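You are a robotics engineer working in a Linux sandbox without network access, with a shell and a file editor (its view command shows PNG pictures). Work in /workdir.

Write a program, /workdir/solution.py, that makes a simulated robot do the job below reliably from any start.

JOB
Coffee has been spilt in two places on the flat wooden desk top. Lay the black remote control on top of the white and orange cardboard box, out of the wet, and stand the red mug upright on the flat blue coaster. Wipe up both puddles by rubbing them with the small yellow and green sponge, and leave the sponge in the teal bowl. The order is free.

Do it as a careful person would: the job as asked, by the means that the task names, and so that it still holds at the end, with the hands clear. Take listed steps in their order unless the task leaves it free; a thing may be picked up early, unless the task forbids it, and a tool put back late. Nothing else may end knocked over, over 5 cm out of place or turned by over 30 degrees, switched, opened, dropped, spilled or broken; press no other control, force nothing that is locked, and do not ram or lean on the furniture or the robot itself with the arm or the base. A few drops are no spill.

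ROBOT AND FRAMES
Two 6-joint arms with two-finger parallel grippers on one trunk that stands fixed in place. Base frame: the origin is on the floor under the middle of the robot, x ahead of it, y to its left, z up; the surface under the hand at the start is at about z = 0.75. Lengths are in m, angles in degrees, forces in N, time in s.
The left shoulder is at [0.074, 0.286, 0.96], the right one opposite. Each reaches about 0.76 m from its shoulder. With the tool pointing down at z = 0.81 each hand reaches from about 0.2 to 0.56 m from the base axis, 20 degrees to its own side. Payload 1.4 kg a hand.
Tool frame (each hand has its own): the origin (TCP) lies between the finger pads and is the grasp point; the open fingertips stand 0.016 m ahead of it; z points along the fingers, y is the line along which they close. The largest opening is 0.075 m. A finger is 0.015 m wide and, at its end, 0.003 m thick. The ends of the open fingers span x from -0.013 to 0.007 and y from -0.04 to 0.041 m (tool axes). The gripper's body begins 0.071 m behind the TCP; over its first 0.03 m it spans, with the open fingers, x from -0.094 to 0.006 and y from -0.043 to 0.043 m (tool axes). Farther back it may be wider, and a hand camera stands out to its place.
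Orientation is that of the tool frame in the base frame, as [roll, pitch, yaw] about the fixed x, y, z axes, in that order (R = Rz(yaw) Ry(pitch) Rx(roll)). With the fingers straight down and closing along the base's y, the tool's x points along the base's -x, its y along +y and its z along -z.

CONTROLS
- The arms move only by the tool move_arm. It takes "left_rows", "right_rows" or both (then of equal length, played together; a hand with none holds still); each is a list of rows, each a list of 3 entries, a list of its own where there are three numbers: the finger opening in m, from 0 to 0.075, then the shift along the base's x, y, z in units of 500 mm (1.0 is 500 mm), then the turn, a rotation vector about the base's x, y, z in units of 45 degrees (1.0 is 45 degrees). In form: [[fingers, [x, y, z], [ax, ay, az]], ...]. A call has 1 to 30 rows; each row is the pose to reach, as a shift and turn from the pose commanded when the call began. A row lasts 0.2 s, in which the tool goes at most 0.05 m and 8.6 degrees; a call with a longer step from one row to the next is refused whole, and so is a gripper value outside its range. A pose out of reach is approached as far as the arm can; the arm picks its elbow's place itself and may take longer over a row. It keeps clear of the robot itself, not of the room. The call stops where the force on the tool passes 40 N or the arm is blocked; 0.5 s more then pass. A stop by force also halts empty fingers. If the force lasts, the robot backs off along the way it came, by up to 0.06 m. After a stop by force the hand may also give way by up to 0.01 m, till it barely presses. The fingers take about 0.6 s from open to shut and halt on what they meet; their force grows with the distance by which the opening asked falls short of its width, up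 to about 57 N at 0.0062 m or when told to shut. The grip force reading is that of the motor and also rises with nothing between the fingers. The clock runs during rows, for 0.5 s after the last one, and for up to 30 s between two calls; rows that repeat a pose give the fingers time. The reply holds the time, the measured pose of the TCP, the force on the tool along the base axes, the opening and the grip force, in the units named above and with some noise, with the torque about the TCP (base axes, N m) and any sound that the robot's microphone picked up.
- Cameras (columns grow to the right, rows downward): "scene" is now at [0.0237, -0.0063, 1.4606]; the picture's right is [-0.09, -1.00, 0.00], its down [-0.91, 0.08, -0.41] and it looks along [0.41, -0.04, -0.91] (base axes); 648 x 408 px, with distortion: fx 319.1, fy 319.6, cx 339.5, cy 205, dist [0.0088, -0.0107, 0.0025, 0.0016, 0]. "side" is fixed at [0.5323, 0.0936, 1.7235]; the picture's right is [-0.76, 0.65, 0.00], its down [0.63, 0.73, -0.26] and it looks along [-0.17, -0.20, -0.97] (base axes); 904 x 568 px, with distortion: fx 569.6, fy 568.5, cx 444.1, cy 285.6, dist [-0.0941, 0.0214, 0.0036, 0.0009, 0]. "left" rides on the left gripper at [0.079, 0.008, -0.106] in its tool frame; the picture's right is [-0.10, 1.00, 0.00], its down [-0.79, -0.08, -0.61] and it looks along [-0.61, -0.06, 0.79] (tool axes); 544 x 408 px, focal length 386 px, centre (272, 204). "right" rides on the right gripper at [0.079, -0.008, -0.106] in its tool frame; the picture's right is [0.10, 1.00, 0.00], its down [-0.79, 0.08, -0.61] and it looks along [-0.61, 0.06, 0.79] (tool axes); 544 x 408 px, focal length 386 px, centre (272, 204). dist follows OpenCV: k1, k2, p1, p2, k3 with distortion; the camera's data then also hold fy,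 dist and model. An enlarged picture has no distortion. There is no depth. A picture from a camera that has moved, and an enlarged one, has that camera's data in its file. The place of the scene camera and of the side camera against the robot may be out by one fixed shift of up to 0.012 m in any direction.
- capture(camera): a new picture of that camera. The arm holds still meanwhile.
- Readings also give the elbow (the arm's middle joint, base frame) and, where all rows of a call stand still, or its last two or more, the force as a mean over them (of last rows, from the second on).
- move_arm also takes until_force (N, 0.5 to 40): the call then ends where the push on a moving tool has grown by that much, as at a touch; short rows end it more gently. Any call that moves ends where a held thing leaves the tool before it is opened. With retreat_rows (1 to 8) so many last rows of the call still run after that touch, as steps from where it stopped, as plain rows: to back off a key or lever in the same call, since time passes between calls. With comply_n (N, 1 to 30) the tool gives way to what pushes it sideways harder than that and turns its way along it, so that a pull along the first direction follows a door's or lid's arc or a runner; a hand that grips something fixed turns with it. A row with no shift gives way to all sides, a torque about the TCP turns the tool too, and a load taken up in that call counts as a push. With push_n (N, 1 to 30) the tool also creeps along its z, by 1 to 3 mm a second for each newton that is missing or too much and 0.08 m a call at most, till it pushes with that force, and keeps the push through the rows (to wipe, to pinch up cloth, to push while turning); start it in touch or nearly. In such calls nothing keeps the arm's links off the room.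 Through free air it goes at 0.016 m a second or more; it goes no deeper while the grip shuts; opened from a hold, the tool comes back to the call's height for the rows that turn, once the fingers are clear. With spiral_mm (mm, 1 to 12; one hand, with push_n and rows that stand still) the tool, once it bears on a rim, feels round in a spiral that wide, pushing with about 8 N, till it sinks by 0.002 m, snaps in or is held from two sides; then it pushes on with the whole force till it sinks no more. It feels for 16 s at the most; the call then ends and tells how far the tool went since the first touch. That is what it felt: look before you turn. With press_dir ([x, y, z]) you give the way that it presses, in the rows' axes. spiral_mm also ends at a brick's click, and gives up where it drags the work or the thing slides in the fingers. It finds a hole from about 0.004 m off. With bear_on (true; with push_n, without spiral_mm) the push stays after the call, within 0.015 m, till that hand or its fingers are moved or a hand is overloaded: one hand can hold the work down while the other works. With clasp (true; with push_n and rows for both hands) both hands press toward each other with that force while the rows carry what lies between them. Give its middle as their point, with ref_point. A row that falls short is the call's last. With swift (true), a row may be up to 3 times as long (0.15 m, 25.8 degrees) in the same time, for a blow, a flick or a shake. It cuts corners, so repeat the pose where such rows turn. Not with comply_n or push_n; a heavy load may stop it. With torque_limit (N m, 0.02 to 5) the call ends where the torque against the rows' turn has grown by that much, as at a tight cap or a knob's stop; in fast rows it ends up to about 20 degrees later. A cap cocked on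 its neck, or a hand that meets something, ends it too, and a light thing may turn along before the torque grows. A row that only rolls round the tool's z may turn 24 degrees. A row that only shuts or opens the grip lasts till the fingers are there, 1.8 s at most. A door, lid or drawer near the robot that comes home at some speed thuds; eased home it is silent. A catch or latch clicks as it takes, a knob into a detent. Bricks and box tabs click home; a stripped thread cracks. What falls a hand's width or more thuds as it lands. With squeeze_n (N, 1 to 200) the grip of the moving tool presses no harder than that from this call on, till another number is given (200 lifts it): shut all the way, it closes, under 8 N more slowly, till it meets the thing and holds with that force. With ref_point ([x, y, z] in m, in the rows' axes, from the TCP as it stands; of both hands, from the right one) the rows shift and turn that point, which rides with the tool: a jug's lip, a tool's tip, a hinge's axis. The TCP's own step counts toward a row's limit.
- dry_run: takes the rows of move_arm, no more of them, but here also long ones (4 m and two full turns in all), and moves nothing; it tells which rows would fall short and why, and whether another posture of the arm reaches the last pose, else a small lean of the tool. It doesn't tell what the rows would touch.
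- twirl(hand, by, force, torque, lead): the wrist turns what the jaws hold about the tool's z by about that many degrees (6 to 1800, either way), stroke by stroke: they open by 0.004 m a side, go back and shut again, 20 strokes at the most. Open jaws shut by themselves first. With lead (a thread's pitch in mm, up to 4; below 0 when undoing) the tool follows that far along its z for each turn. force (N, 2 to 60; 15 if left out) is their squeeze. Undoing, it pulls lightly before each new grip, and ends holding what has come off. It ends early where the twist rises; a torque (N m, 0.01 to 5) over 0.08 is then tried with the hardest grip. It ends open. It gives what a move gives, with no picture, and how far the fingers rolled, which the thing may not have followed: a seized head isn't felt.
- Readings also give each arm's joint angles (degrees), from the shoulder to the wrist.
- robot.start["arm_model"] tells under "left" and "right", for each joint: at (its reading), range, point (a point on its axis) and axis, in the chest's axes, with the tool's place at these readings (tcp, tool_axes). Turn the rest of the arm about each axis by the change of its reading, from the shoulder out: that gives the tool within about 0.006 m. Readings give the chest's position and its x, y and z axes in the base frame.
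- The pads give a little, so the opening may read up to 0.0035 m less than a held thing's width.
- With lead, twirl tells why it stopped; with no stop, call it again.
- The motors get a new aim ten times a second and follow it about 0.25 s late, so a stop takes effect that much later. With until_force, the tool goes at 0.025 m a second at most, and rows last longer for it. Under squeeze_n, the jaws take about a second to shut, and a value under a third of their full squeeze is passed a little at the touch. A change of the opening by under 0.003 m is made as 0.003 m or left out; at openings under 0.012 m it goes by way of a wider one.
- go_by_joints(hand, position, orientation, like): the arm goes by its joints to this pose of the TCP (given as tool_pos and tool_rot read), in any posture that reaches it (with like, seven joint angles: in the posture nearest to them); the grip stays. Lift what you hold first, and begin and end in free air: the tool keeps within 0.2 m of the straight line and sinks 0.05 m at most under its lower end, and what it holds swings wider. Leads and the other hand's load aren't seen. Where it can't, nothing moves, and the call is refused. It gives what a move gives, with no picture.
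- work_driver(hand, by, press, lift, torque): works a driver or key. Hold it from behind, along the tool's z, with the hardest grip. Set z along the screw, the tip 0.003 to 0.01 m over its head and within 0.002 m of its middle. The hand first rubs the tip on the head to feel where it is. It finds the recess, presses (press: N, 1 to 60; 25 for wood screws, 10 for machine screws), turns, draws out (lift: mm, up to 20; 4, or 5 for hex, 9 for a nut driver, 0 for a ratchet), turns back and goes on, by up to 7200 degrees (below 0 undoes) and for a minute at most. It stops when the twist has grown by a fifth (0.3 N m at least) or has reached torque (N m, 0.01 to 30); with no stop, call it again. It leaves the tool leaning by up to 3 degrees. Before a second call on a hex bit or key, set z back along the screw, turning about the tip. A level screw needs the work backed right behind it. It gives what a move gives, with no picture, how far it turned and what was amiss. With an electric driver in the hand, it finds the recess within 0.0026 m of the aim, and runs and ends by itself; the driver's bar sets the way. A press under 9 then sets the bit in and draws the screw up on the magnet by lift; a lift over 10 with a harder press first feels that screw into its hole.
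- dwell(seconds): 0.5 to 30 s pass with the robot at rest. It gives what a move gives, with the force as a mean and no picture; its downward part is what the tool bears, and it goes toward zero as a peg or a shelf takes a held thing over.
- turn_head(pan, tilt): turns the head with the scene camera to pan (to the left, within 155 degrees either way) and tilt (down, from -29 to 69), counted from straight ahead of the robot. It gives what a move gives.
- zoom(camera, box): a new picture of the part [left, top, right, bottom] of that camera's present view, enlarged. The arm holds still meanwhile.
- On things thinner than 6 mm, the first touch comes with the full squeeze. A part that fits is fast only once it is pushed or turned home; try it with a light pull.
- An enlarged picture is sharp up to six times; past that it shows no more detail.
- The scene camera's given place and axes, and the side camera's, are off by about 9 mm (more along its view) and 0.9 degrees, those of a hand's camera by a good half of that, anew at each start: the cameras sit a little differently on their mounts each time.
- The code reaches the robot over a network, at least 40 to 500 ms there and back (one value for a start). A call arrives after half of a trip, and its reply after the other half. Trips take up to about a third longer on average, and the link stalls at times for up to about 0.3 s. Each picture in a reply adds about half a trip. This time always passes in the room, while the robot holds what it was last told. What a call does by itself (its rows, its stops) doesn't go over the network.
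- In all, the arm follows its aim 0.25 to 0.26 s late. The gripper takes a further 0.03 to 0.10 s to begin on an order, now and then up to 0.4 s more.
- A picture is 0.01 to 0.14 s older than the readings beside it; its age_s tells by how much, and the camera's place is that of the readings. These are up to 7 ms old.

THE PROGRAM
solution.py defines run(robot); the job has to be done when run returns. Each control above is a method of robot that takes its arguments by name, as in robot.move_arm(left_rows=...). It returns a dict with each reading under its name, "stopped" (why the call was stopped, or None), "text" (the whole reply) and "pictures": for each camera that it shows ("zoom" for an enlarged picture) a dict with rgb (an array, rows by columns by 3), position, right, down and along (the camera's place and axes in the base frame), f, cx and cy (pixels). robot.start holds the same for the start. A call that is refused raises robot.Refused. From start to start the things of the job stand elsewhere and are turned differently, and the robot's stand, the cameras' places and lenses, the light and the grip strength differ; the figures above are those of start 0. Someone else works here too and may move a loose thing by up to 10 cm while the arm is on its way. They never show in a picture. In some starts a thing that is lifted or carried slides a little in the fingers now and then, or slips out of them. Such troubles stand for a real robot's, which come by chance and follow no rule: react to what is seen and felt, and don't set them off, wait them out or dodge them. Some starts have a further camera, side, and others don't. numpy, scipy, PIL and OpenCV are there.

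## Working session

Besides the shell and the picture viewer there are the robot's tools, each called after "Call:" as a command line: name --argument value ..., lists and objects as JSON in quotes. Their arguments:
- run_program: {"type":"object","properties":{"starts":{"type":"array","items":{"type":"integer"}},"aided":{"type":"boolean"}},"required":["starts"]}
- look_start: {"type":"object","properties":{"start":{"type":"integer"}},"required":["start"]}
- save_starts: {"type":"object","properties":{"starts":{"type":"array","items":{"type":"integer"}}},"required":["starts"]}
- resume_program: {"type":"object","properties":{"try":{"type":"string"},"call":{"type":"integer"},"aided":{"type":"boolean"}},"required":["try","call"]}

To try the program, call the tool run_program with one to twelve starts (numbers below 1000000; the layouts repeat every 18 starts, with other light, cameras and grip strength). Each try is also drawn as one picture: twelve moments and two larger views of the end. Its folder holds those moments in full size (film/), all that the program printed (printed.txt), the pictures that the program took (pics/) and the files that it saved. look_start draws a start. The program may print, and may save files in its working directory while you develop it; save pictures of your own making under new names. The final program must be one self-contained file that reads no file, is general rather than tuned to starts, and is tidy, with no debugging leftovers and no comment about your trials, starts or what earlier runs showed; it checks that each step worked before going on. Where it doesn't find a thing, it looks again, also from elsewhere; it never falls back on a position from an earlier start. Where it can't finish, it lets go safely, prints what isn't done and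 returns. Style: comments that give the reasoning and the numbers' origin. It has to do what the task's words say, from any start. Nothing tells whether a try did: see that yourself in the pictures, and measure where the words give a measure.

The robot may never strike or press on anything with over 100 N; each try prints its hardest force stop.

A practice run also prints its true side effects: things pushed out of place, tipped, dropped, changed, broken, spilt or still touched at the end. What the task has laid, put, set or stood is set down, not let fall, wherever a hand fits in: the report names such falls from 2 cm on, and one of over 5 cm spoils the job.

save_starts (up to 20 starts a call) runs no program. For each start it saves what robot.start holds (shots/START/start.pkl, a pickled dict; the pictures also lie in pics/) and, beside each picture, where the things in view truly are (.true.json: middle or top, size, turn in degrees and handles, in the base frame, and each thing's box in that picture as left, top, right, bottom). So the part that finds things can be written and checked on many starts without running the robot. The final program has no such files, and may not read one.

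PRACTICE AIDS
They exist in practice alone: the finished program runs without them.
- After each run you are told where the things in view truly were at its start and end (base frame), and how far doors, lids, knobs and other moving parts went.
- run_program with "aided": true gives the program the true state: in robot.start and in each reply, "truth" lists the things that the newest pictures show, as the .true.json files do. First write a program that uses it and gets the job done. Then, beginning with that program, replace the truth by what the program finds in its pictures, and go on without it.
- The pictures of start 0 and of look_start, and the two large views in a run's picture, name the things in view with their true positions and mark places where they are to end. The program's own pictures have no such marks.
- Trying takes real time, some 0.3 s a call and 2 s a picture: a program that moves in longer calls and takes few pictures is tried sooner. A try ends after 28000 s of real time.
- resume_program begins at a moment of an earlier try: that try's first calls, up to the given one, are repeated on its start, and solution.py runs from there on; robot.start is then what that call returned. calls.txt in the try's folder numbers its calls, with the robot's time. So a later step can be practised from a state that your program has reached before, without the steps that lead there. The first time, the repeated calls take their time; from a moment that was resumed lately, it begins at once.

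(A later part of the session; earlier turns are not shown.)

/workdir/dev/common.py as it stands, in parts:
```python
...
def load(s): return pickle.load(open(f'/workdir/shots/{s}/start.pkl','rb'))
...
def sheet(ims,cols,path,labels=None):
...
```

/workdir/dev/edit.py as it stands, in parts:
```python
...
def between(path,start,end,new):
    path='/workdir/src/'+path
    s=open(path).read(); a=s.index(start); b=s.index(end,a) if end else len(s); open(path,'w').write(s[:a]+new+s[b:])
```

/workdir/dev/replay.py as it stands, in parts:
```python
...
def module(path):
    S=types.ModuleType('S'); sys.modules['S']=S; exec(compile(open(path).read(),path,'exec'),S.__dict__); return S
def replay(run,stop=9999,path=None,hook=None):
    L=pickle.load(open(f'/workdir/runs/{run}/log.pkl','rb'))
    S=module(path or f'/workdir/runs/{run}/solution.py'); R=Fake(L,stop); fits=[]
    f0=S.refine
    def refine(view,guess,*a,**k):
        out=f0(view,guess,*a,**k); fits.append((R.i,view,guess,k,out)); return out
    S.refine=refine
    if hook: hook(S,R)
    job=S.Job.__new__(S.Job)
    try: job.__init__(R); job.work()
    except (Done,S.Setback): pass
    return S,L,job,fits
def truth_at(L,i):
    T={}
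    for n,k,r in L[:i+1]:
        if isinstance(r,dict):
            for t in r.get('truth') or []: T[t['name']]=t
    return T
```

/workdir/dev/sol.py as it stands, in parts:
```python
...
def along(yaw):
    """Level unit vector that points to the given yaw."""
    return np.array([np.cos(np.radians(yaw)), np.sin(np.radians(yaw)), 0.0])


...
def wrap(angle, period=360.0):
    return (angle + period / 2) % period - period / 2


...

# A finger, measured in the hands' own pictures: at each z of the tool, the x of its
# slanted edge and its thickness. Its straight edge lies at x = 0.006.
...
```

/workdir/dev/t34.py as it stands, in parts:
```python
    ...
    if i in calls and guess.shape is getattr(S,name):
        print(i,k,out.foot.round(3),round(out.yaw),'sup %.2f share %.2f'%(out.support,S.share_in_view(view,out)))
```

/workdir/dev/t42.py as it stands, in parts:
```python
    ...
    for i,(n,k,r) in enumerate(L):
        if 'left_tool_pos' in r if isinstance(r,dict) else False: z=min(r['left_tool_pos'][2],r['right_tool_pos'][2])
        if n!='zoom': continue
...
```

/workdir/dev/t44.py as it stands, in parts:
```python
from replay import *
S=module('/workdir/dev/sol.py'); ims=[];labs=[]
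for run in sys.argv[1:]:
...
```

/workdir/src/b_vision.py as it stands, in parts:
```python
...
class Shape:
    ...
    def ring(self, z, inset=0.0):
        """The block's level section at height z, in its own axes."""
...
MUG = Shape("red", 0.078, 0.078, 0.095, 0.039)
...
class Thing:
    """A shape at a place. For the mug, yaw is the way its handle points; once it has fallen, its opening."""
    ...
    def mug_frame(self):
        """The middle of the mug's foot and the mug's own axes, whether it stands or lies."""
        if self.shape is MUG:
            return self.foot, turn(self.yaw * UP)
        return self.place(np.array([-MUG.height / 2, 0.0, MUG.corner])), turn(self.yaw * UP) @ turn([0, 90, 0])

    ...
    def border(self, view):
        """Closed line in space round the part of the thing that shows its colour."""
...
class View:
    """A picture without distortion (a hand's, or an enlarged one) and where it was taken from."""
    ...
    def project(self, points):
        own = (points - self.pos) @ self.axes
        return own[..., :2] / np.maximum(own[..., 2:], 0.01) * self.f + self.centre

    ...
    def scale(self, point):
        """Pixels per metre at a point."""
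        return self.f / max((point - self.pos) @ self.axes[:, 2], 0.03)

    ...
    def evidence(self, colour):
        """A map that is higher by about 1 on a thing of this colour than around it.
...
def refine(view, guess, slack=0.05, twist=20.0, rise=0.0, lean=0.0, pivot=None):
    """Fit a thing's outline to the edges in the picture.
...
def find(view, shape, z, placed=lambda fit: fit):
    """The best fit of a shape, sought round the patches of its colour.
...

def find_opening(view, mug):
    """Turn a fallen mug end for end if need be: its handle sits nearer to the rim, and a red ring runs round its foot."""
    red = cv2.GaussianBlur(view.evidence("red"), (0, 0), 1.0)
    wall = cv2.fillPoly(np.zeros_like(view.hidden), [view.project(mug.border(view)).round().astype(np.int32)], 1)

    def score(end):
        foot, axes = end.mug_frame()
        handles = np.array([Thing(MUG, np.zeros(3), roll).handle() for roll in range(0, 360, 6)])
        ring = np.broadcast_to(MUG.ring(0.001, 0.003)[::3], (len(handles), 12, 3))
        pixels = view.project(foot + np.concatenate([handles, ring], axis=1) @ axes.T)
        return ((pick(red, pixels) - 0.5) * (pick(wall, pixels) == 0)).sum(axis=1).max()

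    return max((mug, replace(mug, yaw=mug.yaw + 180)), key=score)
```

View /workdir/dev/a.png

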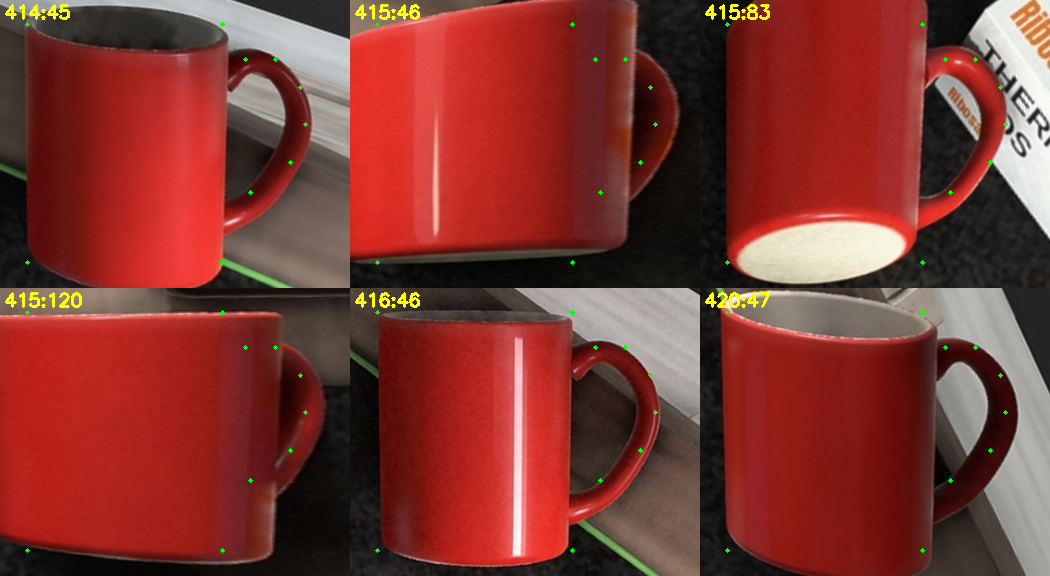

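```bash
cd /workdir; cat > /tmp/e.py <<'EOF'
import sys; sys.path.insert(0,'/workdir/dev')
from edit import *
between('b_vision.py','def find_opening',None,'''def find_opening(view, mug):
    """Turn a fallen mug end for end if it then covers the red better.

    Its handle sits nearer to the rim, and a red ring runs round its foot.
    """
    red = view.evidence("red") - 0.5
    thick = view.scale(mug.foot) * np.array([0.004, 0.009])            # of ring and handle

    def score(end):
        end = refine(view, end, rise=0.02)[0]
        foot, axes = end.mug_frame()

        def line(points):
            return [view.project(points).round().astype(np.int32)]

        body = cv2.fillPoly(np.zeros_like(view.hidden), line(end.border(view)), 1)
        cv2.polylines(body, line(foot + MUG.ring(0.002, 0.003) @ axes.T), True, 1, round(thick[0]))
        handles = [foot + Thing(MUG, np.zeros(3), roll).handle() @ axes.T for roll in range(0, 360, 6)]
        return max((red * cv2.polylines(body.copy(), line(handle), False, 1, round(thick[1]))).sum()
                   for handle in handles)

    SC[:]=[score(mug)/view.scale(mug.foot)**2*1e6,score(replace(mug, yaw=mug.yaw + 180))/view.scale(mug.foot)**2*1e6]
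    return max((mug, replace(mug, yaw=mug.yaw + 180)), key=score)
SC=[0,0]
''')
EOF
python3 /tmp/e.py; bash dev/mk.sh; cd dev; cat > t45.py <<'EOF'
from replay import *
from dataclasses import replace
S=module('/workdir/dev/sol.py')
for run in sys.argv[1:]:
    L=pickle.load(open(f'/workdir/runs/{run}/log.pkl','rb')); seen=set(); box=None
    for i,(n,k,r) in enumerate(L):
        if 'left_tool_pos' in r if isinstance(r,dict) else False: z=min(r['left_tool_pos'][2],r['right_tool_pos'][2])
        if n!='zoom' or z<.97: continue
        t=truth_at(L,i)['mug']; key=tuple(t['centre'])+tuple(k['box'])
        if key in seen or t['tilt']<60: continue
        seen.add(key); v=S.View(r['pictures']['zoom'])
        c,hd=np.array(t['centre']),np.array(t['handles'][0]); a=S.along(t['yaw'])
        phi=t['yaw']+90*np.sign((hd-c)@S.along(t['yaw']+90))
        f=S.find(v,S.FALLEN_MUG,S.MAT_Z)
        if f.support<.3: continue
        if abs(S.wrap(f.yaw-phi))>90: f=replace(f,yaw=f.yaw+180)
        S.find_opening(v,f); print(run,i,'px/mm %.1f'%(v.scale(f.foot)/1000),'sup %.2f'%f.support,'right-wrong %.0f'%(S.SC[0]-S.SC[1]))
EOF
python3 t45.py 025_start396 008_start3 026_start414 026_start415 026_start416 026_start420
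```

```text
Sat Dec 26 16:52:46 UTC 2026
025_start396 30 px/mm 0.8 sup 0.57 right-wrong 322
025_start396 31 px/mm 0.9 sup 0.63 right-wrong 271
025_start396 32 px/mm 0.9 sup 0.62 right-wrong 292
025_start396 176 px/mm 0.7 sup 0.64 right-wrong 4
025_start396 177 px/mm 0.9 sup 0.62 right-wrong -71
025_start396 178 px/mm 0.9 sup 0.65 right-wrong 7
025_start396 329 px/mm 0.7 sup 0.75 right-wrong -61
008_start3 35 px/mm 0.6 sup 0.57 right-wrong 128
026_start414 43 px/mm 0.8 sup 0.61 right-wrong 409
026_start414 44 px/mm 1.6 sup 0.66 right-wrong 412
026_start415 44 px/mm 0.8 sup 0.57 right-wrong -142
026_start415 45 px/mm 1.7 sup 0.58 right-wrong -111
026_start415 81 px/mm 0.8 sup 0.49 right-wrong 75
026_start415 82 px/mm 1.6 sup 0.56 right-wrong 81
026_start415 118 px/mm 0.8 sup 0.63 right-wrong 158
026_start415 119 px/mm 1.7 sup 0.67 right-wrong 148
026_start416 44 px/mm 0.8 sup 0.52 right-wrong 636
026_start416 45 px/mm 1.6 sup 0.54 right-wrong 537
026_start420 45 px/mm 0.8 sup 0.89 right-wrong 569
026_start420 46 px/mm 1.6 sup 0.90 right-wrong 575
```

```bash
cd /workdir; sed -i 's/for roll in range(0, 360, 6)\]/for roll in np.outer((-1, 1), range(60, 91, 5)).flat]/' src/b_vision.py; bash dev/mk.sh; cd dev; python3 t45.py 025_start396 008_start3 026_start414 026_start415 026_start416 026_start420 | awk '{printf "%s:%s %s | ", substr($1,10),$2,$NF}'; echo; cat > t46.py <<'EOF'
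from replay import *
from dataclasses import replace
S=module('/workdir/dev/sol.py'); ims=[];labs=[]
for run,i in(('026_start415',45),('025_start396',177),('025_start396',329)):
    L=pickle.load(open(f'/workdir/runs/{run}/log.pkl','rb')); v=S.View(L[i][2]['pictures']['zoom']); f=S.find(v,S.FALLEN_MUG,S.MAT_Z)
    for e in (f,replace(f,yaw=f.yaw+180)):
        e=S.refine(v,e,rise=.02)[0]; foot,ax=e.mug_frame(); im=v.rgb.copy(); im[v.evidence('red')>0]//=2; im[v.evidence('red')>0]+=np.uint8(60)
        m=v.project(e.foot+.04*S.UP).astype(int); h=int(.085*v.scale(e.foot)); k=400/(2*h)
        im=cv2.resize(np.pad(im,((h,h),(h,h),(0,0)))[m[1]:m[1]+2*h,m[0]:m[0]+2*h],(400,400))
        def P(x): return [((v.project(x)-m+h+.5)*k).round().astype(np.int32)]
        cv2.polylines(im,P(e.border(v)),True,(0,255,0))
        for roll in (-62,62): cv2.polylines(im,P(foot+S.Thing(S.MUG,np.zeros(3),roll).handle()@ax.T),False,(255,255,0))
        ims.append(im); labs.append(f'{i} yaw {e.yaw:.0f} z{e.foot[2]:.3f} s{e.support:.2f}')
sheet(ims,4,'/workdir/dev/a.png',labs)
EOF
python3 t46.py
```

```text
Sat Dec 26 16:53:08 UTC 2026
396:30 304 | 396:31 261 | 396:32 261 | 396:176 14 | 396:177 -70 | 396:178 23 | 396:329 -39 | 3:35 166 | 414:43 605 | 414:44 566 | 415:44 -68 | 415:45 -50 | 415:81 195 | 415:82 229 | 415:118 145 | 415:119 149 | 416:44 781 | 416:45 730 | 420:45 730 | 420:46 741 | 
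```

View /workdir/dev/a.png

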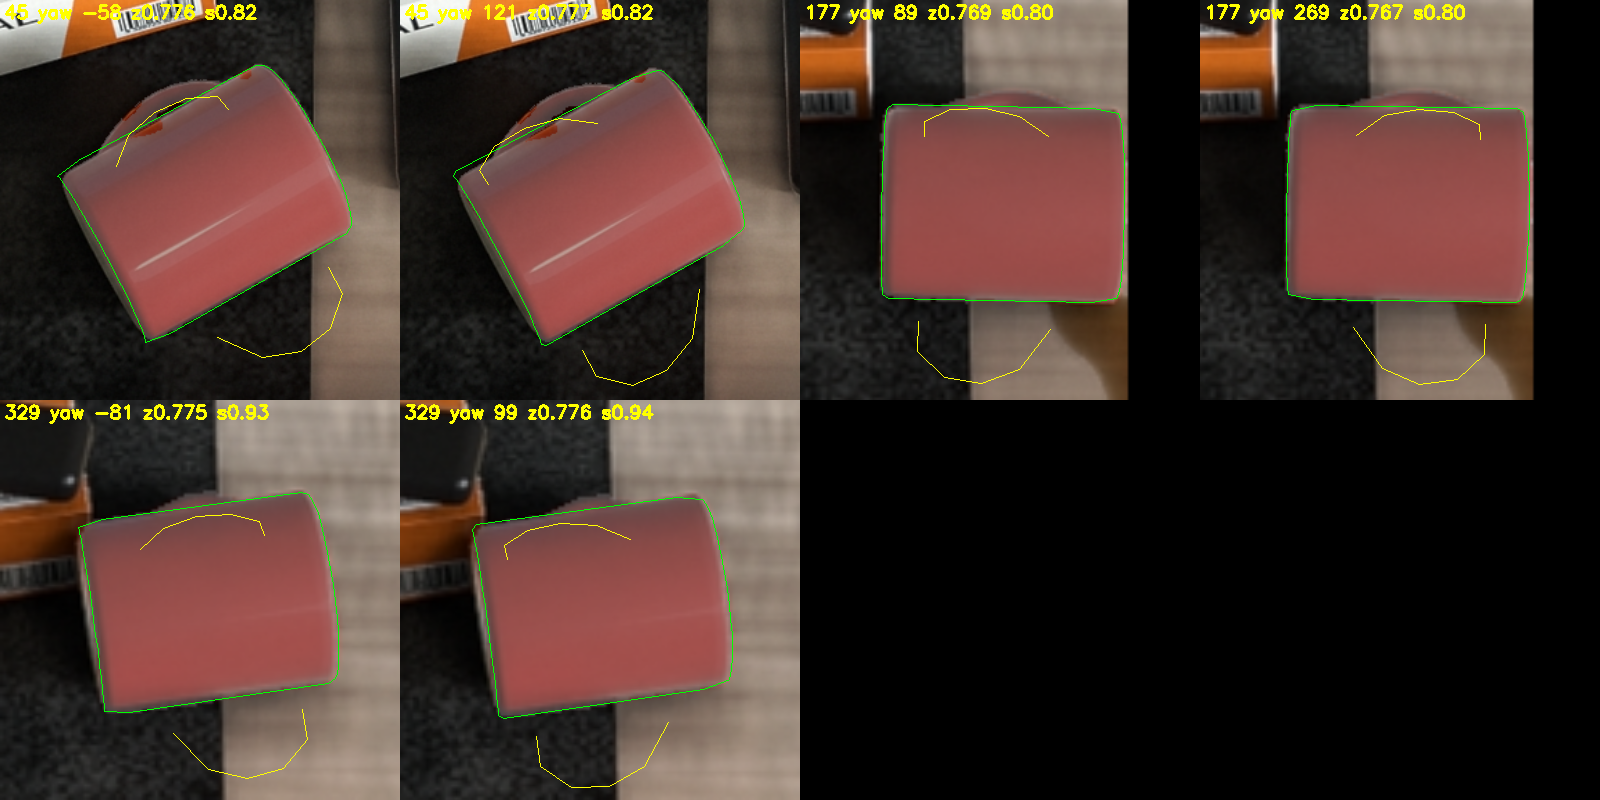

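```bash
cd /workdir; cat > /tmp/e.py <<'EOF'
import sys; sys.path.insert(0,'/workdir/dev')
from edit import *
between('b_vision.py','def find_opening',None,'''def find_opening(view, mug):
    """Turn a fallen mug end for end if it then covers the red beside its wall better.

    Its handle sits nearer to the rim, and a red ring runs round its foot.
    """
    def drawn(points, thickness):
        pixels = view.project(points).round().astype(np.int32)
        return cv2.polylines(np.zeros_like(view.hidden), [pixels], False, 1, round(thickness * view.scale(mug.foot)))

    def score(end):
        foot, axes = end.mug_frame()
        # It lies with its handle to one side, anywhere from down on the desk to level.
        handles = [Thing(MUG, np.zeros(3), side * roll).handle() for side in (-1, 1) for roll in range(60, 91, 5)]
        ring = drawn(foot + MUG.ring(0.002, 0.003) @ axes.T, 0.004)
        return max((red * (ring | drawn(foot + handle @ axes.T, 0.009))).sum() for handle in handles)

    wall = cv2.fillPoly(drawn(mug.border(view), 0.003), [view.project(mug.border(view)).round().astype(np.int32)], 1)
    red = (view.evidence("red") - 0.5) * (1 - wall)
    SC[:]=[score(mug)/view.scale(mug.foot)**2*1e6,score(replace(mug, yaw=mug.yaw + 180))/view.scale(mug.foot)**2*1e6]
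    return max((mug, replace(mug, yaw=mug.yaw + 180)), key=score)
SC=[0,0]
''')
EOF
python3 /tmp/e.py; bash dev/mk.sh; cd dev; cat > t45.py <<'EOF'
from replay import *
from dataclasses import replace
import io,contextlib
S=module('/workdir/dev/sol.py')
for run in sys.argv[1:]:
    try:
        with contextlib.redirect_stdout(io.StringIO()): O,L,job,_=replay(run,9)
        near=job.desk.nearer*job.desk.whole.axes[:,2]; gains=job.desk.gains
    except Exception as e: L=pickle.load(open(f'/workdir/runs/{run}/log.pkl','rb')); near=0*S.UP; gains=(1,1,1)
    print(run,'nearer',near[2].round(3),end=': '); seen=set()
    for i,(n,k,r) in enumerate(L):
        if 'left_tool_pos' in r if isinstance(r,dict) else False: z=min(r['left_tool_pos'][2],r['right_tool_pos'][2])
        if n!='zoom' or z<.97: continue
        t=truth_at(L,i)['mug']; key=tuple(t['centre'])+tuple(k['box'])
        if key in seen or t['tilt']<60: continue
        seen.add(key); v=S.View(r['pictures']['zoom'],gains); v.pos=v.pos+near
        c,hd=np.array(t['centre']),np.array(t['handles'][0]); a=S.along(t['yaw'])
        phi=t['yaw']+90*np.sign((hd-c)@S.along(t['yaw']+90))
        f=S.find(v,S.FALLEN_MUG,S.MAT_Z); s0=f.support
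        if f.support<.3: continue
        f=S.refine(v,f,rise=.02)[0]; sc=[]
        for flip in (0,180):
            g=replace(f,yaw=phi+S.wrap(f.yaw-phi,180)+flip); g=S.refine(v,g,rise=.02)[0]; S.find_opening(v,g); sc.append(round((S.SC[0]-S.SC[1])*(1 if flip==0 else -1)))
        print(f'[{i} sup {s0:.2f}/{f.support:.2f} z{f.foot[2]:.3f} {sc}]',end=' ')
    print()
EOF
python3 t45.py 025_start396 008_start3 026_start414 026_start415 026_start416 026_start420
```

```text
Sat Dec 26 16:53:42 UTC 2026
025_start396 nearer 0.008: [30 sup 0.53/0.91 z0.786 [181, 240]] [31 sup 0.55/0.90 z0.786 [171, 162]] [32 sup 0.52/0.91 z0.785 [181, 178]] [176 sup 0.57/0.92 z0.785 [-40, 59]] [177 sup 0.56/0.81 z0.776 [28, 9]] [178 sup 0.59/0.90 z0.782 [12, 3]] [329 sup 0.57/0.93 z0.783 [-101, 17]] 
008_start3 nearer 0.0: [35 sup 0.57/0.62 z0.779 [-262, -230]] 
026_start414 nearer -0.008: [43 sup 0.77/0.85 z0.770 [627, 510]] [44 sup 0.89/0.88 z0.760 [613, 518]] 
026_start415 nearer -0.0: [44 sup 0.56/0.82 z0.780 [-88, -1]] [45 sup 0.59/0.84 z0.776 [-77, 1]] [81 sup 0.47/0.84 z0.789 [80, 180]] [82 sup 0.57/0.74 z0.784 [134, 197]] [118 sup 0.62/0.78 z0.778 [62, 117]] [119 sup 0.68/0.83 z0.769 [97, 100]] 
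026_start416 nearer -0.005: [44 sup 0.67/0.91 z0.777 [561, 583]] [45 sup 0.60/0.92 z0.770 [592, 601]] 
026_start420 nearer 0.006: [45 sup 0.87/0.90 z0.769 [614, 729]] [46 sup 0.88/0.91 z0.763 [663, 713]] 
```

```bash
cd /workdir; wc -l src/*.py; cat dev/build.sh dev/mk.sh; cat src/a_head.py src/b_vision.py
```

```text
   51 src/a_head.py
  456 src/b_vision.py
  353 src/c_arm.py
  163 src/d_desk.py
  169 src/e_plan.py
  358 src/f_job.py
 1550 total
#!/bin/bash
cd /workdir; cat src/[a-y]_*.py > dev/sol.py
#!/bin/bash
cd /workdir; bash dev/build.sh; cat dev/sol.py dev/rec.py dev/z_dev.py > solution.py; python3 -m py_compile solution.py; date
"""Tidy the desk: mug onto the coaster, remote onto the box, wipe up, sponge into the bowl."""
import itertools
import re
from collections import Counter
from dataclasses import dataclass, replace

import cv2
import numpy as np
from scipy.ndimage import map_coordinates
from scipy.optimize import least_squares
from scipy.spatial.transform import Rotation

UP = np.array([0.0, 0.0, 1.0])
DESK_Z = 0.75                  # top of the desk
MAT_Z = 0.753                  # top of the black desk mat
WORK_X = (0.18, 0.82)          # the part of the desk where the things of the job are sought
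WORK_Y = (-0.50, 0.45)
OPEN = 0.075                   # widest opening of the fingers


class Setback(Exception):
    """A step did not work out; the hand is put in order and the desk looked over again."""


def turn(vector):
    """Rotation matrix for a rotation vector in degrees."""
    return Rotation.from_rotvec(vector, degrees=True).as_matrix()


def turn_between(start, end):
    """Rotation vector (degrees, base axes) that takes one orientation to another."""
    return Rotation.from_matrix(end @ start.T).as_rotvec(degrees=True)


def along(yaw):
    """Level unit vector that points to the given yaw."""
    return np.array([np.cos(np.radians(yaw)), np.sin(np.radians(yaw)), 0.0])


def bearing(vector):
    return np.degrees(np.arctan2(vector[1], vector[0]))


def wrap(angle, period=360.0):
    return (angle + period / 2) % period - period / 2


def level_gap(a, b):
    """Distance between two points as seen from above."""
    return float(np.hypot(a[0] - b[0], a[1] - b[1]))


# ------------------------------------------------------------------------------ the things

@dataclass(frozen=True)
class Shape:
    """An upright block with rounded corners, known by its looks. Sizes are measured, in m."""
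    looks: str                 # one or more kinds of evidence, see View.evidence
    length: float
    width: float
    height: float
    corner: float
    bevel: float = 0.0         # how much is cut off its level edges

    @property
    def is_round(self):
        return self.corner >= self.length / 2

    def ring(self, z, inset=0.0):
        """The block's level section at height z, in its own axes."""
        radius = max(self.corner - inset, 0.0)
        a, b = self.length / 2 - inset - radius, self.width / 2 - inset - radius
        steps = np.linspace(0, 90, 9 if self.is_round else 4)
        return np.array([(sx * a, sy * b, z) + radius * along(90 * quarter + step)
                         for quarter, (sx, sy) in enumerate([(1, 1), (-1, 1), (-1, -1), (1, -1)])
                         for step in steps])


MUG = Shape("red", 0.078, 0.078, 0.095, 0.039)
FALLEN_MUG = Shape("red", 0.095, 0.078, 0.078, 0.001)
COASTER = Shape("blue", 0.110, 0.090, 0.014, 0.001, 0.001)
BOX = Shape("carton", 0.170, 0.095, 0.060, 0.001)
REMOTE = Shape("dark smooth", 0.180, 0.040, 0.018, 0.007, 0.004)
BOWL = Shape("teal", 0.132, 0.132, 0.041, 0.066)
SPONGE = Shape("foam", 0.094, 0.064, 0.032, 0.006, 0.002)
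SPONGE_ON_EDGE = Shape("foam", 0.094, 0.032, 0.064, 0.004, 0.002)
WALLET = Shape("leather", 0.100, 0.069, 0.013, 0.004, 0.002)
# Middle line of the mug's handle: (distance from the mug's axis, height).
HANDLE = np.array([(0.048, 0.081), (0.060, 0.081), (0.070, 0.070), (0.072, 0.055),
                   (0.066, 0.040), (0.050, 0.028)])
HANDLE_RADIUS = 0.008


@dataclass
class Thing:
    """A shape at a place. For the mug, yaw is the way its handle points; once it has fallen, its opening."""
    shape: Shape
    foot: np.ndarray           # middle of its underside
    yaw: float = 0.0
    support: float = 0.0       # share of its outline in view that the picture bore out

    @property
    def top(self):
        return self.foot[2] + self.shape.height

    def place(self, own):
        return own @ turn(self.yaw * UP).T + self.foot

    def own(self, points):
        return (points - self.foot) @ turn(self.yaw * UP)

    def shifted(self, shift):
        return replace(self, foot=self.foot + shift)

    def corners(self):
        s = self.shape
        return self.place(np.vstack([s.ring(0, s.bevel), s.ring(s.bevel),
                                     s.ring(s.height - s.bevel), s.ring(s.height, s.bevel)]))

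    def mug_frame(self):
        """The middle of the mug's foot and the mug's own axes, whether it stands or lies."""
        if self.shape is MUG:
            return self.foot, turn(self.yaw * UP)
        return self.place(np.array([-MUG.height / 2, 0.0, MUG.corner])), turn(self.yaw * UP) @ turn([0, 90, 0])

    def handle(self):
        return self.place(np.c_[HANDLE[:, 0], np.zeros(len(HANDLE)), HANDLE[:, 1]])

    def balls(self):
        """Its surface as balls (x, y, z, r), close enough together to keep it off other things."""
        s = self.shape
        line = s.ring(0)
        ends = np.cumsum(np.linalg.norm(line - np.roll(line, 1, axis=0), axis=1))
        marks = np.arange(0, ends[-1], 0.015)
        ring = np.stack([np.interp(marks, ends, line[:, k], period=ends[-1]) for k in range(3)], axis=1)
        points = self.place(np.vstack([ring + z * UP for z in np.linspace(0, s.height, 3)]))
        balls = np.c_[points, np.zeros(len(points))]
        return np.vstack([balls, np.c_[self.handle(), np.full(len(HANDLE), HANDLE_RADIUS)]]) if s is MUG else balls

    def covers(self, point, margin=0.0):
        """Whether a point lies over the thing, at least a margin within its outline."""
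        s, own = self.shape, np.abs(self.own(point))
        if s.is_round:
            return np.hypot(own[0], own[1]) < s.corner - margin
        return own[0] < s.length / 2 - margin and own[1] < s.width / 2 - margin

    def handle_gap(self, points):
        return np.linalg.norm(points[:, None] - self.handle(), axis=2).min(axis=1) - HANDLE_RADIUS

    def gap(self, points):
        """Distance of each point from the thing; below zero inside it."""
        s, own = self.shape, self.own(points)
        flat = np.abs(own[..., :2]) - (s.length / 2 - s.corner, s.width / 2 - s.corner)
        side = (np.linalg.norm(np.maximum(flat, 0), axis=-1)
                + np.minimum(flat.max(axis=-1), 0) - s.corner)
        above = own[..., 2] - s.height
        gap = np.hypot(np.maximum(side, 0), np.maximum(above, 0)) + np.minimum(np.maximum(side, above), 0)
        return np.minimum(gap, self.handle_gap(points)) if s is MUG else gap

    def border(self, view):
        """Closed line in space round the part of the thing that shows its colour."""
        if self.shape is BOWL:         # its outer wall mirrors the desk, so only the rim counts
            return self.place(BOWL.ring(BOWL.height))
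        if self.shape not in (MUG, FALLEN_MUG):
            corners = self.corners()
            hull = cv2.convexHull(view.project(corners).astype(np.float32), returnPoints=False)
            return corners[hull.ravel()]
        # The mug is white inside and underneath, so only the near half of its wall is red.
        foot, axes = self.mug_frame()
        radius, eye = MUG.corner, (view.pos - foot) @ axes
        half = np.degrees(np.arccos(min(radius / max(np.hypot(eye[0], eye[1]), 1e-3), 0.9)))
        arc = np.array([along(bearing(eye) + a) for a in np.linspace(-half, half, 19)])
        return foot + np.vstack([arc * (radius - 0.002) + 0.002 * UP,
                                 arc[-1] * radius + 0.012 * UP,
                                 arc[-1] * radius + (MUG.height - 0.002) * UP,
                                 arc[-2:0:-1] * (radius - 0.001) + MUG.height * UP,
                                 arc[0] * radius + (MUG.height - 0.002) * UP,
                                 arc[0] * radius + 0.012 * UP]) @ axes.T


# ------------------------------------------------------------------------------ seeing

WOOD = np.array([1.15, 1.0, 0.885])    # the desk's red, green and blue where the box looks white


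def white_balance(pixels):
    """Gains for red, green and blue that take a camera's colour cast out, judged by the desk's wood."""
    pixels = pixels.reshape(-1, 1, 3).astype(np.float32) / 255
    hue, sat, val = cv2.split(cv2.cvtColor(pixels, cv2.COLOR_RGB2HSV))
    wood = pixels[(hue > 5) & (hue < 60) & (sat > 0.1) & (sat < 0.48) & (val > 0.35) & (val < 0.97)]
    if len(wood) < 1000:
        return np.ones(3)
    colour = np.median(wood, axis=0)
    return WOOD * colour[1] / colour


class View:
    """A picture without distortion (a hand's, or an enlarged one) and where it was taken from."""

    def __init__(self, picture, gains=(1.0, 1.0, 1.0)):
        self.rgb = picture["rgb"]
        self.size = np.array(self.rgb.shape[1::-1])
        self.f = picture["f"]
        self.centre = np.array([picture["cx"], picture["cy"]]) - 0.5    # counted in pixel middles
        self.pos = np.array(picture["position"], float)
        self.axes = Rotation.from_matrix(
            np.array([picture["right"], picture["down"], picture["along"]]).T).as_matrix()
        self.hidden = np.zeros(self.rgb.shape[:2], np.uint8)            # where something is in the way
        balanced = np.where(self.rgb < 255, np.minimum(self.rgb * np.array(gains) / 255, 1), 1)   # glare stays white
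        smooth = cv2.GaussianBlur(balanced.astype(np.float32), (0, 0), 0.8)
        self.hue, self.sat, self.val = cv2.split(cv2.cvtColor(smooth, cv2.COLOR_RGB2HSV))

    def project(self, points):
        own = (points - self.pos) @ self.axes
        return own[..., :2] / np.maximum(own[..., 2:], 0.01) * self.f + self.centre

    def on_level(self, pixels, z):
        """Where the pixels' rays meet the level plane at height z."""
        flat = (np.asarray(pixels, float) - self.centre) / self.f
        rays = np.concatenate([flat, np.ones_like(flat[..., :1])], axis=-1) @ self.axes.T
        return self.pos + rays * (z - self.pos[2]) / np.minimum(rays[..., 2:], -1e-3)

    def scale(self, point):
        """Pixels per metre at a point."""
        return self.f / max((point - self.pos) @ self.axes[:, 2], 0.03)

    def cover(self, points, margin=0):
        """Mask of the pixels that the points' hull takes up, widened by a margin in pixels."""
        hull = cv2.convexHull(np.clip(self.project(points), -3000, 3000).round().astype(np.int32))
        mask = cv2.fillConvexPoly(np.zeros_like(self.hidden), hull, 1)
        return cv2.polylines(mask, [hull], True, 1, 2 * margin + 1)

    def hide(self, points, margin=3):
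        self.hidden |= self.cover(points, margin)

    def reveal(self, *colours):
        """The arm is marked generously; where these colours show, on both sides of an edge, it isn't there."""
        plain = np.max([self.evidence(colour) for colour in colours], axis=0).astype(np.uint8)
        self.hidden &= 1 - cv2.erode(cv2.dilate(plain, np.ones((9, 9), np.uint8)), np.ones((15, 15), np.uint8))

    def sees(self, pixels):
        inside = np.all((pixels > 2) & (pixels < self.size - 3), axis=-1)
        return inside & (pick(self.hidden, pixels) == 0)

    def evidence(self, colour):
        """A map that is higher by about 1 on a thing of this colour than around it.

        The bounds lie well outside the spread of hue and saturation that light and
        cameras cause, and between the colours that are alike (mug and wallet, box and
        coffee, bowl and coaster).
        """
        hue, sat, val = self.hue, self.sat, self.val
        if colour == "dark":           # the remote is at least three times darker than wood or box
            return -np.log(val + 0.06) / np.log(3.0)
        if colour == "smooth":         # on the mat it is no darker, but has less than half of its grain
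            log = np.log(self.rgb.mean(axis=2, dtype=np.float32) + 8)
            grain = np.abs(cv2.GaussianBlur(log, (0, 0), 0.8) - cv2.GaussianBlur(log, (0, 0), 1.6))
            grain = cv2.erode(cv2.blur(grain, (7, 7)), np.ones((11, 11), np.uint8))
            dark = (val < 0.35) & (sat < 0.35) & (self.hidden == 0)
            smooth = dark & (grain < 0.5 * np.percentile(np.r_[grain[dark], 0.0], 60))
            return 0.7 * cv2.morphologyEx(smooth.astype(np.float32), cv2.MORPH_CLOSE, np.ones((7, 7)))

        def tint(low, high, least_sat, least_val):
            return ((hue - low) % 360 < high - low) & (sat > least_sat) & (val > least_val)

        if colour == "deep red":
            mask = tint(-15, 11, 0.62, 0.12)
        elif colour == "red":          # toward its outline the glaze mirrors the room and pales
            mask = tint(-15, 11, 0.27, 0.12)
        elif colour == "key":
            mask = tint(-20, 12, 0.42, 0.15)
        elif colour == "blue":
            mask = tint(204, 240, 0.25, 0.30)
        elif colour == "teal":
            mask = tint(160, 203, 0.18, 0.10)
        elif colour == "foam":         # green, yellow, or yellow that is washed out by glare
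            mask = tint(75, 165, 0.18, 0.08) | tint(40, 75, 0.35, 0.12) | tint(48, 75, 0.15, 0.85)
        elif colour == "leather":
            mask = tint(-20, 15, 0.28, 0.06) & (sat < 0.66) & (val < 0.6)
        elif colour == "coffee":
            mask = tint(14, 39, 0.50, 0.06) & (val < 0.62)
        elif colour == "orange":
            mask = tint(14, 42, 0.50, 0.55)
        else:                          # carton: orange or white
            mask = tint(14, 42, 0.50, 0.45) | ((sat < 0.14) & (val > 0.42))
        return mask.astype(np.float32)


def pick(image, pixels):
    """Values of an image at the nearest pixels."""
    u = np.clip(np.rint(pixels[..., 0]).astype(int), 0, image.shape[1] - 1)
    v = np.clip(np.rint(pixels[..., 1]).astype(int), 0, image.shape[0] - 1)
    return image[v, u]


def outline(view, thing, count=120):
    """Points evenly spread along a thing's border in the picture, and their outward normals."""
    line = thing.border(view)
    line = np.vstack([line, line[:1]])
    pixels = view.project(line)
    sides = np.diff(pixels, axis=0)
    length = np.linalg.norm(sides, axis=1) + 1e-9
    ends = np.cumsum(np.linalg.norm(np.diff(line, axis=0), axis=1) + 1e-9)
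    marks = (np.arange(count) + 0.5) / count * ends[-1]
    index = np.searchsorted(ends, marks)
    points = np.stack([np.interp(marks, np.r_[0, ends], line[:, k]) for k in range(3)], axis=1)
    sense = np.sign(cv2.contourArea(pixels.astype(np.float32), oriented=True))
    normals = (sense * np.c_[sides[:, 1], -sides[:, 0]] / length[:, None])[index]
    if thing.shape is MUG:             # no edge shows where the handle, red as well, is in the way
        handle = thing.handle()
        handle = handle[(handle - thing.foot) @ along(bearing(thing.foot - view.pos)) < MUG.corner]
        apart = np.linalg.norm(view.project(points)[:, None] - view.project(handle), axis=2)
        free = np.all(apart > 1.5 * HANDLE_RADIUS * view.scale(thing.foot), axis=1)
        return points[free], normals[free]
    return points, normals


def share_in_view(view, thing):
    return view.sees(view.project(outline(view, thing)[0])).mean()


def borne_out(view, thing):
    """The share of a fit's whole outline, hidden parts included, that the picture bears out."""
    return thing.support * share_in_view(view, thing)


def trace_edges(contrast, pixels, normals, reach):
    """Along each normal, the best step within reach: its place and its strength from 0 to 1."""
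    offsets = np.arange(-reach, reach + 0.1, 0.5)
    spots = pixels + offsets[:, None, None] * normals
    steps = np.clip(contrast(spots, normals), 0, None)
    best = (steps * (1 - 0.3 * np.abs(offsets[:, None]) / reach)).argmax(axis=0)
    near = np.abs(offsets[:, None] - offsets[best]) <= 3
    weights = steps ** 2 * near + 1e-9
    shift = (weights * offsets[:, None]).sum(axis=0) / weights.sum(axis=0)
    return pixels + shift[:, None] * normals, np.minimum(steps[best, np.arange(len(best))], 1.0)


def sample(image, pixels):
    return map_coordinates(image, [pixels[..., 1], pixels[..., 0]], order=1, mode="nearest")


def softened(miss, limit):
    """Misses that count less and less beyond the limit, so that stray edges do no harm."""
    return miss / np.sqrt(1 + (miss / limit) ** 2)


def search(view, guess, span, yaws, rise=0.0):
    """Slide, turn and raise the guess over a grid, and keep the place where its outline fits best."""
    step = 0.004
    depth = max(step * view.scale(guess.foot), 2.0)
    maps = [cv2.GaussianBlur(view.evidence(kind), (0, 0), depth / 2) for kind in guess.shape.looks.split()]
    shifts = np.array(list(itertools.product(*(np.arange(-far, far + step / 2, step) for far in (span, span, rise)))))
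    best, best_score = guess, -np.inf
    for yaw in yaws:
        points, normals = outline(view, replace(guess, yaw=yaw), 60)
        pixels = view.project(points + shifts[:, None])
        steps = np.max([pick(each, pixels - depth * normals) - pick(each, pixels + depth * normals)
                        for each in maps], axis=0)
        # An edge that should show and doesn't counts against a place; of equals, the nearest wins.
        score = ((np.clip(steps, -1, 1) - 0.3) * view.sees(pixels)).mean(axis=1) - np.linalg.norm(shifts, axis=1) / 2
        if score.max() > best_score:
            best_score = score.max()
            best = replace(guess, foot=guess.foot + shifts[score.argmax()], yaw=yaw)
    return best


def refine(view, guess, slack=0.05, twist=20.0, rise=0.0, lean=0.0, pivot=None):
    """Fit a thing's outline to the edges in the picture.

    slack (m), twist (degrees) and rise (m) say how unsure the guess's place, yaw and height
    are. A hand's camera leans by some degrees more than it reads; with lean (degrees) and a
    pivot (the TCP) that is fitted too, so that the result is right relative to the fingers.
    Returns the thing and the lean as a rotation vector.
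    """
    maps = [view.evidence(kind) for kind in guess.shape.looks.split()]
    spread = np.array([slack, slack, rise, 0.0 if guess.shape.is_round else twist, lean, lean])
    pivot = guess.foot if pivot is None else pivot

    def contrast(spots, normals):
        return np.max([sample(each, spots - 2 * normals) - sample(each, spots + 2 * normals) for each in maps], axis=0)

    def posed(state):
        change = state * spread
        thing = replace(guess, foot=guess.foot + change[:3], yaw=guess.yaw + change[3])
        return thing, np.r_[change[4:], 0.0]

    def shown(points, tip):
        return view.project((points - pivot) @ turn(tip) + pivot)

    state = np.zeros(6)
    wide = max(0.007 * view.scale(guess.foot), 5.0)
    for reach in (wide, wide, wide * 0.6, 5.0, 4.0):
        thing, tip = posed(state)
        points, normals = outline(view, thing)
        own = thing.own(points)
        edges, strength = trace_edges(contrast, shown(points, tip), normals, reach)
        weight = strength * view.sees(edges) * (strength > 0.3)

        def misses(state):
            thing, tip = posed(state)
            return ((shown(thing.place(own), tip) - edges) * normals).sum(axis=1)

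        # Neighbouring edge points err together, so each counts as if it were 3 px uncertain.
        state = least_squares(
            lambda s: np.r_[weight * softened(misses(s), reach / 2) / 3, s], state).x
    thing, tip = posed(state)
    matched = (weight > 0) & (np.abs(misses(state)) < max(2.0, wide / 4))
    visible = view.sees(shown(thing.place(own), tip))
    thing.support = matched.sum() / max(visible.sum(), len(own) / 3)
    return thing, tip


def blobs(view, mask, z, least_area, most_area=1.0):
    """Patches of a mask over the work area, largest first, each as its points at height z.

    Streaks, such as the mat's green hem, are left out: a patch has to be at least half as
    wide as a square of the least area.
    """
    width = max(int(0.55 * np.sqrt(least_area) * view.scale(view.on_level(view.centre, z))) | 1, 3)
    mask = (mask > 0.5).astype(np.uint8) & (1 - view.hidden)
    mask = cv2.morphologyEx(mask, cv2.MORPH_OPEN, np.ones((width, width), np.uint8))
    count, labels, stats, middles = cv2.connectedComponentsWithStats(mask)
    found = []
    for k in np.argsort(-stats[1:, cv2.CC_STAT_AREA]) + 1:
        middle = view.on_level(middles[k], z)
        area = stats[k, cv2.CC_STAT_AREA] / view.scale(middle) ** 2
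        if (least_area <= area <= most_area and WORK_X[0] < middle[0] < WORK_X[1]
                and WORK_Y[0] < middle[1] < WORK_Y[1]):
            found.append(view.on_level(np.argwhere(labels == k)[:, ::-1], z))
    return found


def seek(view, guess, span, twist=90.0):
    """The best fit within a span (m) and a twist (degrees) of the guess."""
    steps = 0 if guess.shape.is_round else int(twist / 7.5)
    return refine(view, search(view, guess, span, guess.yaw + 7.5 * np.arange(-steps, steps + 1)))[0]


def find(view, shape, z, placed=lambda fit: fit):
    """The best fit of a shape, sought round the patches of its colour.

    It is taken to stand at height z; placed may put each fit on whatever it lies on.
    """
    level = z + shape.height / 2
    if shape is REMOTE:     # by its red key, or as a smooth dark patch, should it lie keys down
        seeds = [(patch, 0.08) for patch in blobs(view, view.evidence("key"), level, 3e-5, 3e-4)[:4]]
        seeds += [(patch, 0.03) for patch in blobs(view, view.evidence("smooth"), level, 1.5e-3, 1.1e-2)[:3]]
    elif shape is BOX:      # white is everywhere, so by its orange end
        seeds = [(patch, 0.07) for patch in blobs(view, view.evidence("orange"), level, 5e-4)[:3]]
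    else:                   # the sponge may leave no more of the bowl to be seen than its rim
        colours = {MUG: ["deep red"], FALLEN_MUG: ["deep red"], BOWL: ["teal", "foam"]}.get(shape, [shape.looks])
        seeds = [(patch, 0.04) for patch in blobs(view, sum(map(view.evidence, colours)), level, 3e-4)[:3]]
    seeds = [(np.r_[patch.mean(axis=0)[:2], z], span) for patch, span in seeds]
    fits = [(seek(view, Thing(shape, seed), span), seed) for seed, span in seeds]
    # Much else is dark and has straight edges, so the remote has to lie round its seed and show nearly whole.
    fits = [placed(fit) for fit, seed in fits if shape is not REMOTE or fit.covers(seed, -0.01)]
    fits = [fit for fit in fits if shape is not REMOTE or borne_out(view, fit) > 0.62]
    return max(fits, key=lambda thing: thing.support, default=Thing(shape, np.zeros(3)))


def in_line(view, thing, z):
    """The thing as standing at another height along the same line of sight."""
    half = thing.shape.height / 2
    return replace(thing, foot=view.on_level(view.project(thing.foot + half * UP), z + half) - half * UP)


def at_level(view, thing, z):
    """The thing fitted anew as standing at another height."""
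    return seek(view, in_line(view, thing, z), 0.012, 0.0)


def find_handle(view, mug):
    """Turn the mug to where most of its handle falls on red outside of its body."""
    red = cv2.GaussianBlur(view.evidence("red"), (0, 0), 1.5)
    body = view.cover(mug.corners(), 2)
    yaws = np.arange(-180.0, 180.0, 4.0)
    scores = []
    for yaw in yaws:
        pixels = view.project(replace(mug, yaw=yaw).handle())
        scores.append(((pick(red, pixels) - 0.3) * (pick(body, pixels) == 0)).sum())
    scores = np.convolve(np.tile(scores, 3), np.ones(3), "same")[len(yaws):2 * len(yaws)]
    return replace(mug, yaw=float(yaws[scores.argmax()]))



def find_opening(view, mug):
    """Turn a fallen mug end for end if it then covers the red beside its wall better.

    Its handle sits nearer to the rim, and a red ring runs round its foot.
    """
    def drawn(points, thickness):
        pixels = view.project(points).round().astype(np.int32)
        return cv2.polylines(np.zeros_like(view.hidden), [pixels], False, 1, round(thickness * view.scale(mug.foot)))

    def score(end):
        foot, axes = end.mug_frame()
        # It lies with its handle to one side, anywhere from down on the desk to level.
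        handles = [Thing(MUG, np.zeros(3), side * roll).handle() for side in (-1, 1) for roll in range(60, 91, 5)]
        ring = drawn(foot + MUG.ring(0.002, 0.003) @ axes.T, 0.004)
        return max((red * (ring | drawn(foot + handle @ axes.T, 0.009))).sum() for handle in handles)

    wall = cv2.fillPoly(drawn(mug.border(view), 0.003), [view.project(mug.border(view)).round().astype(np.int32)], 1)
    red = (view.evidence("red") - 0.5) * (1 - wall)
    SC[:]=[score(mug)/view.scale(mug.foot)**2*1e6,score(replace(mug, yaw=mug.yaw + 180))/view.scale(mug.foot)**2*1e6]
    return max((mug, replace(mug, yaw=mug.yaw + 180)), key=score)
SC=[0,0]
```

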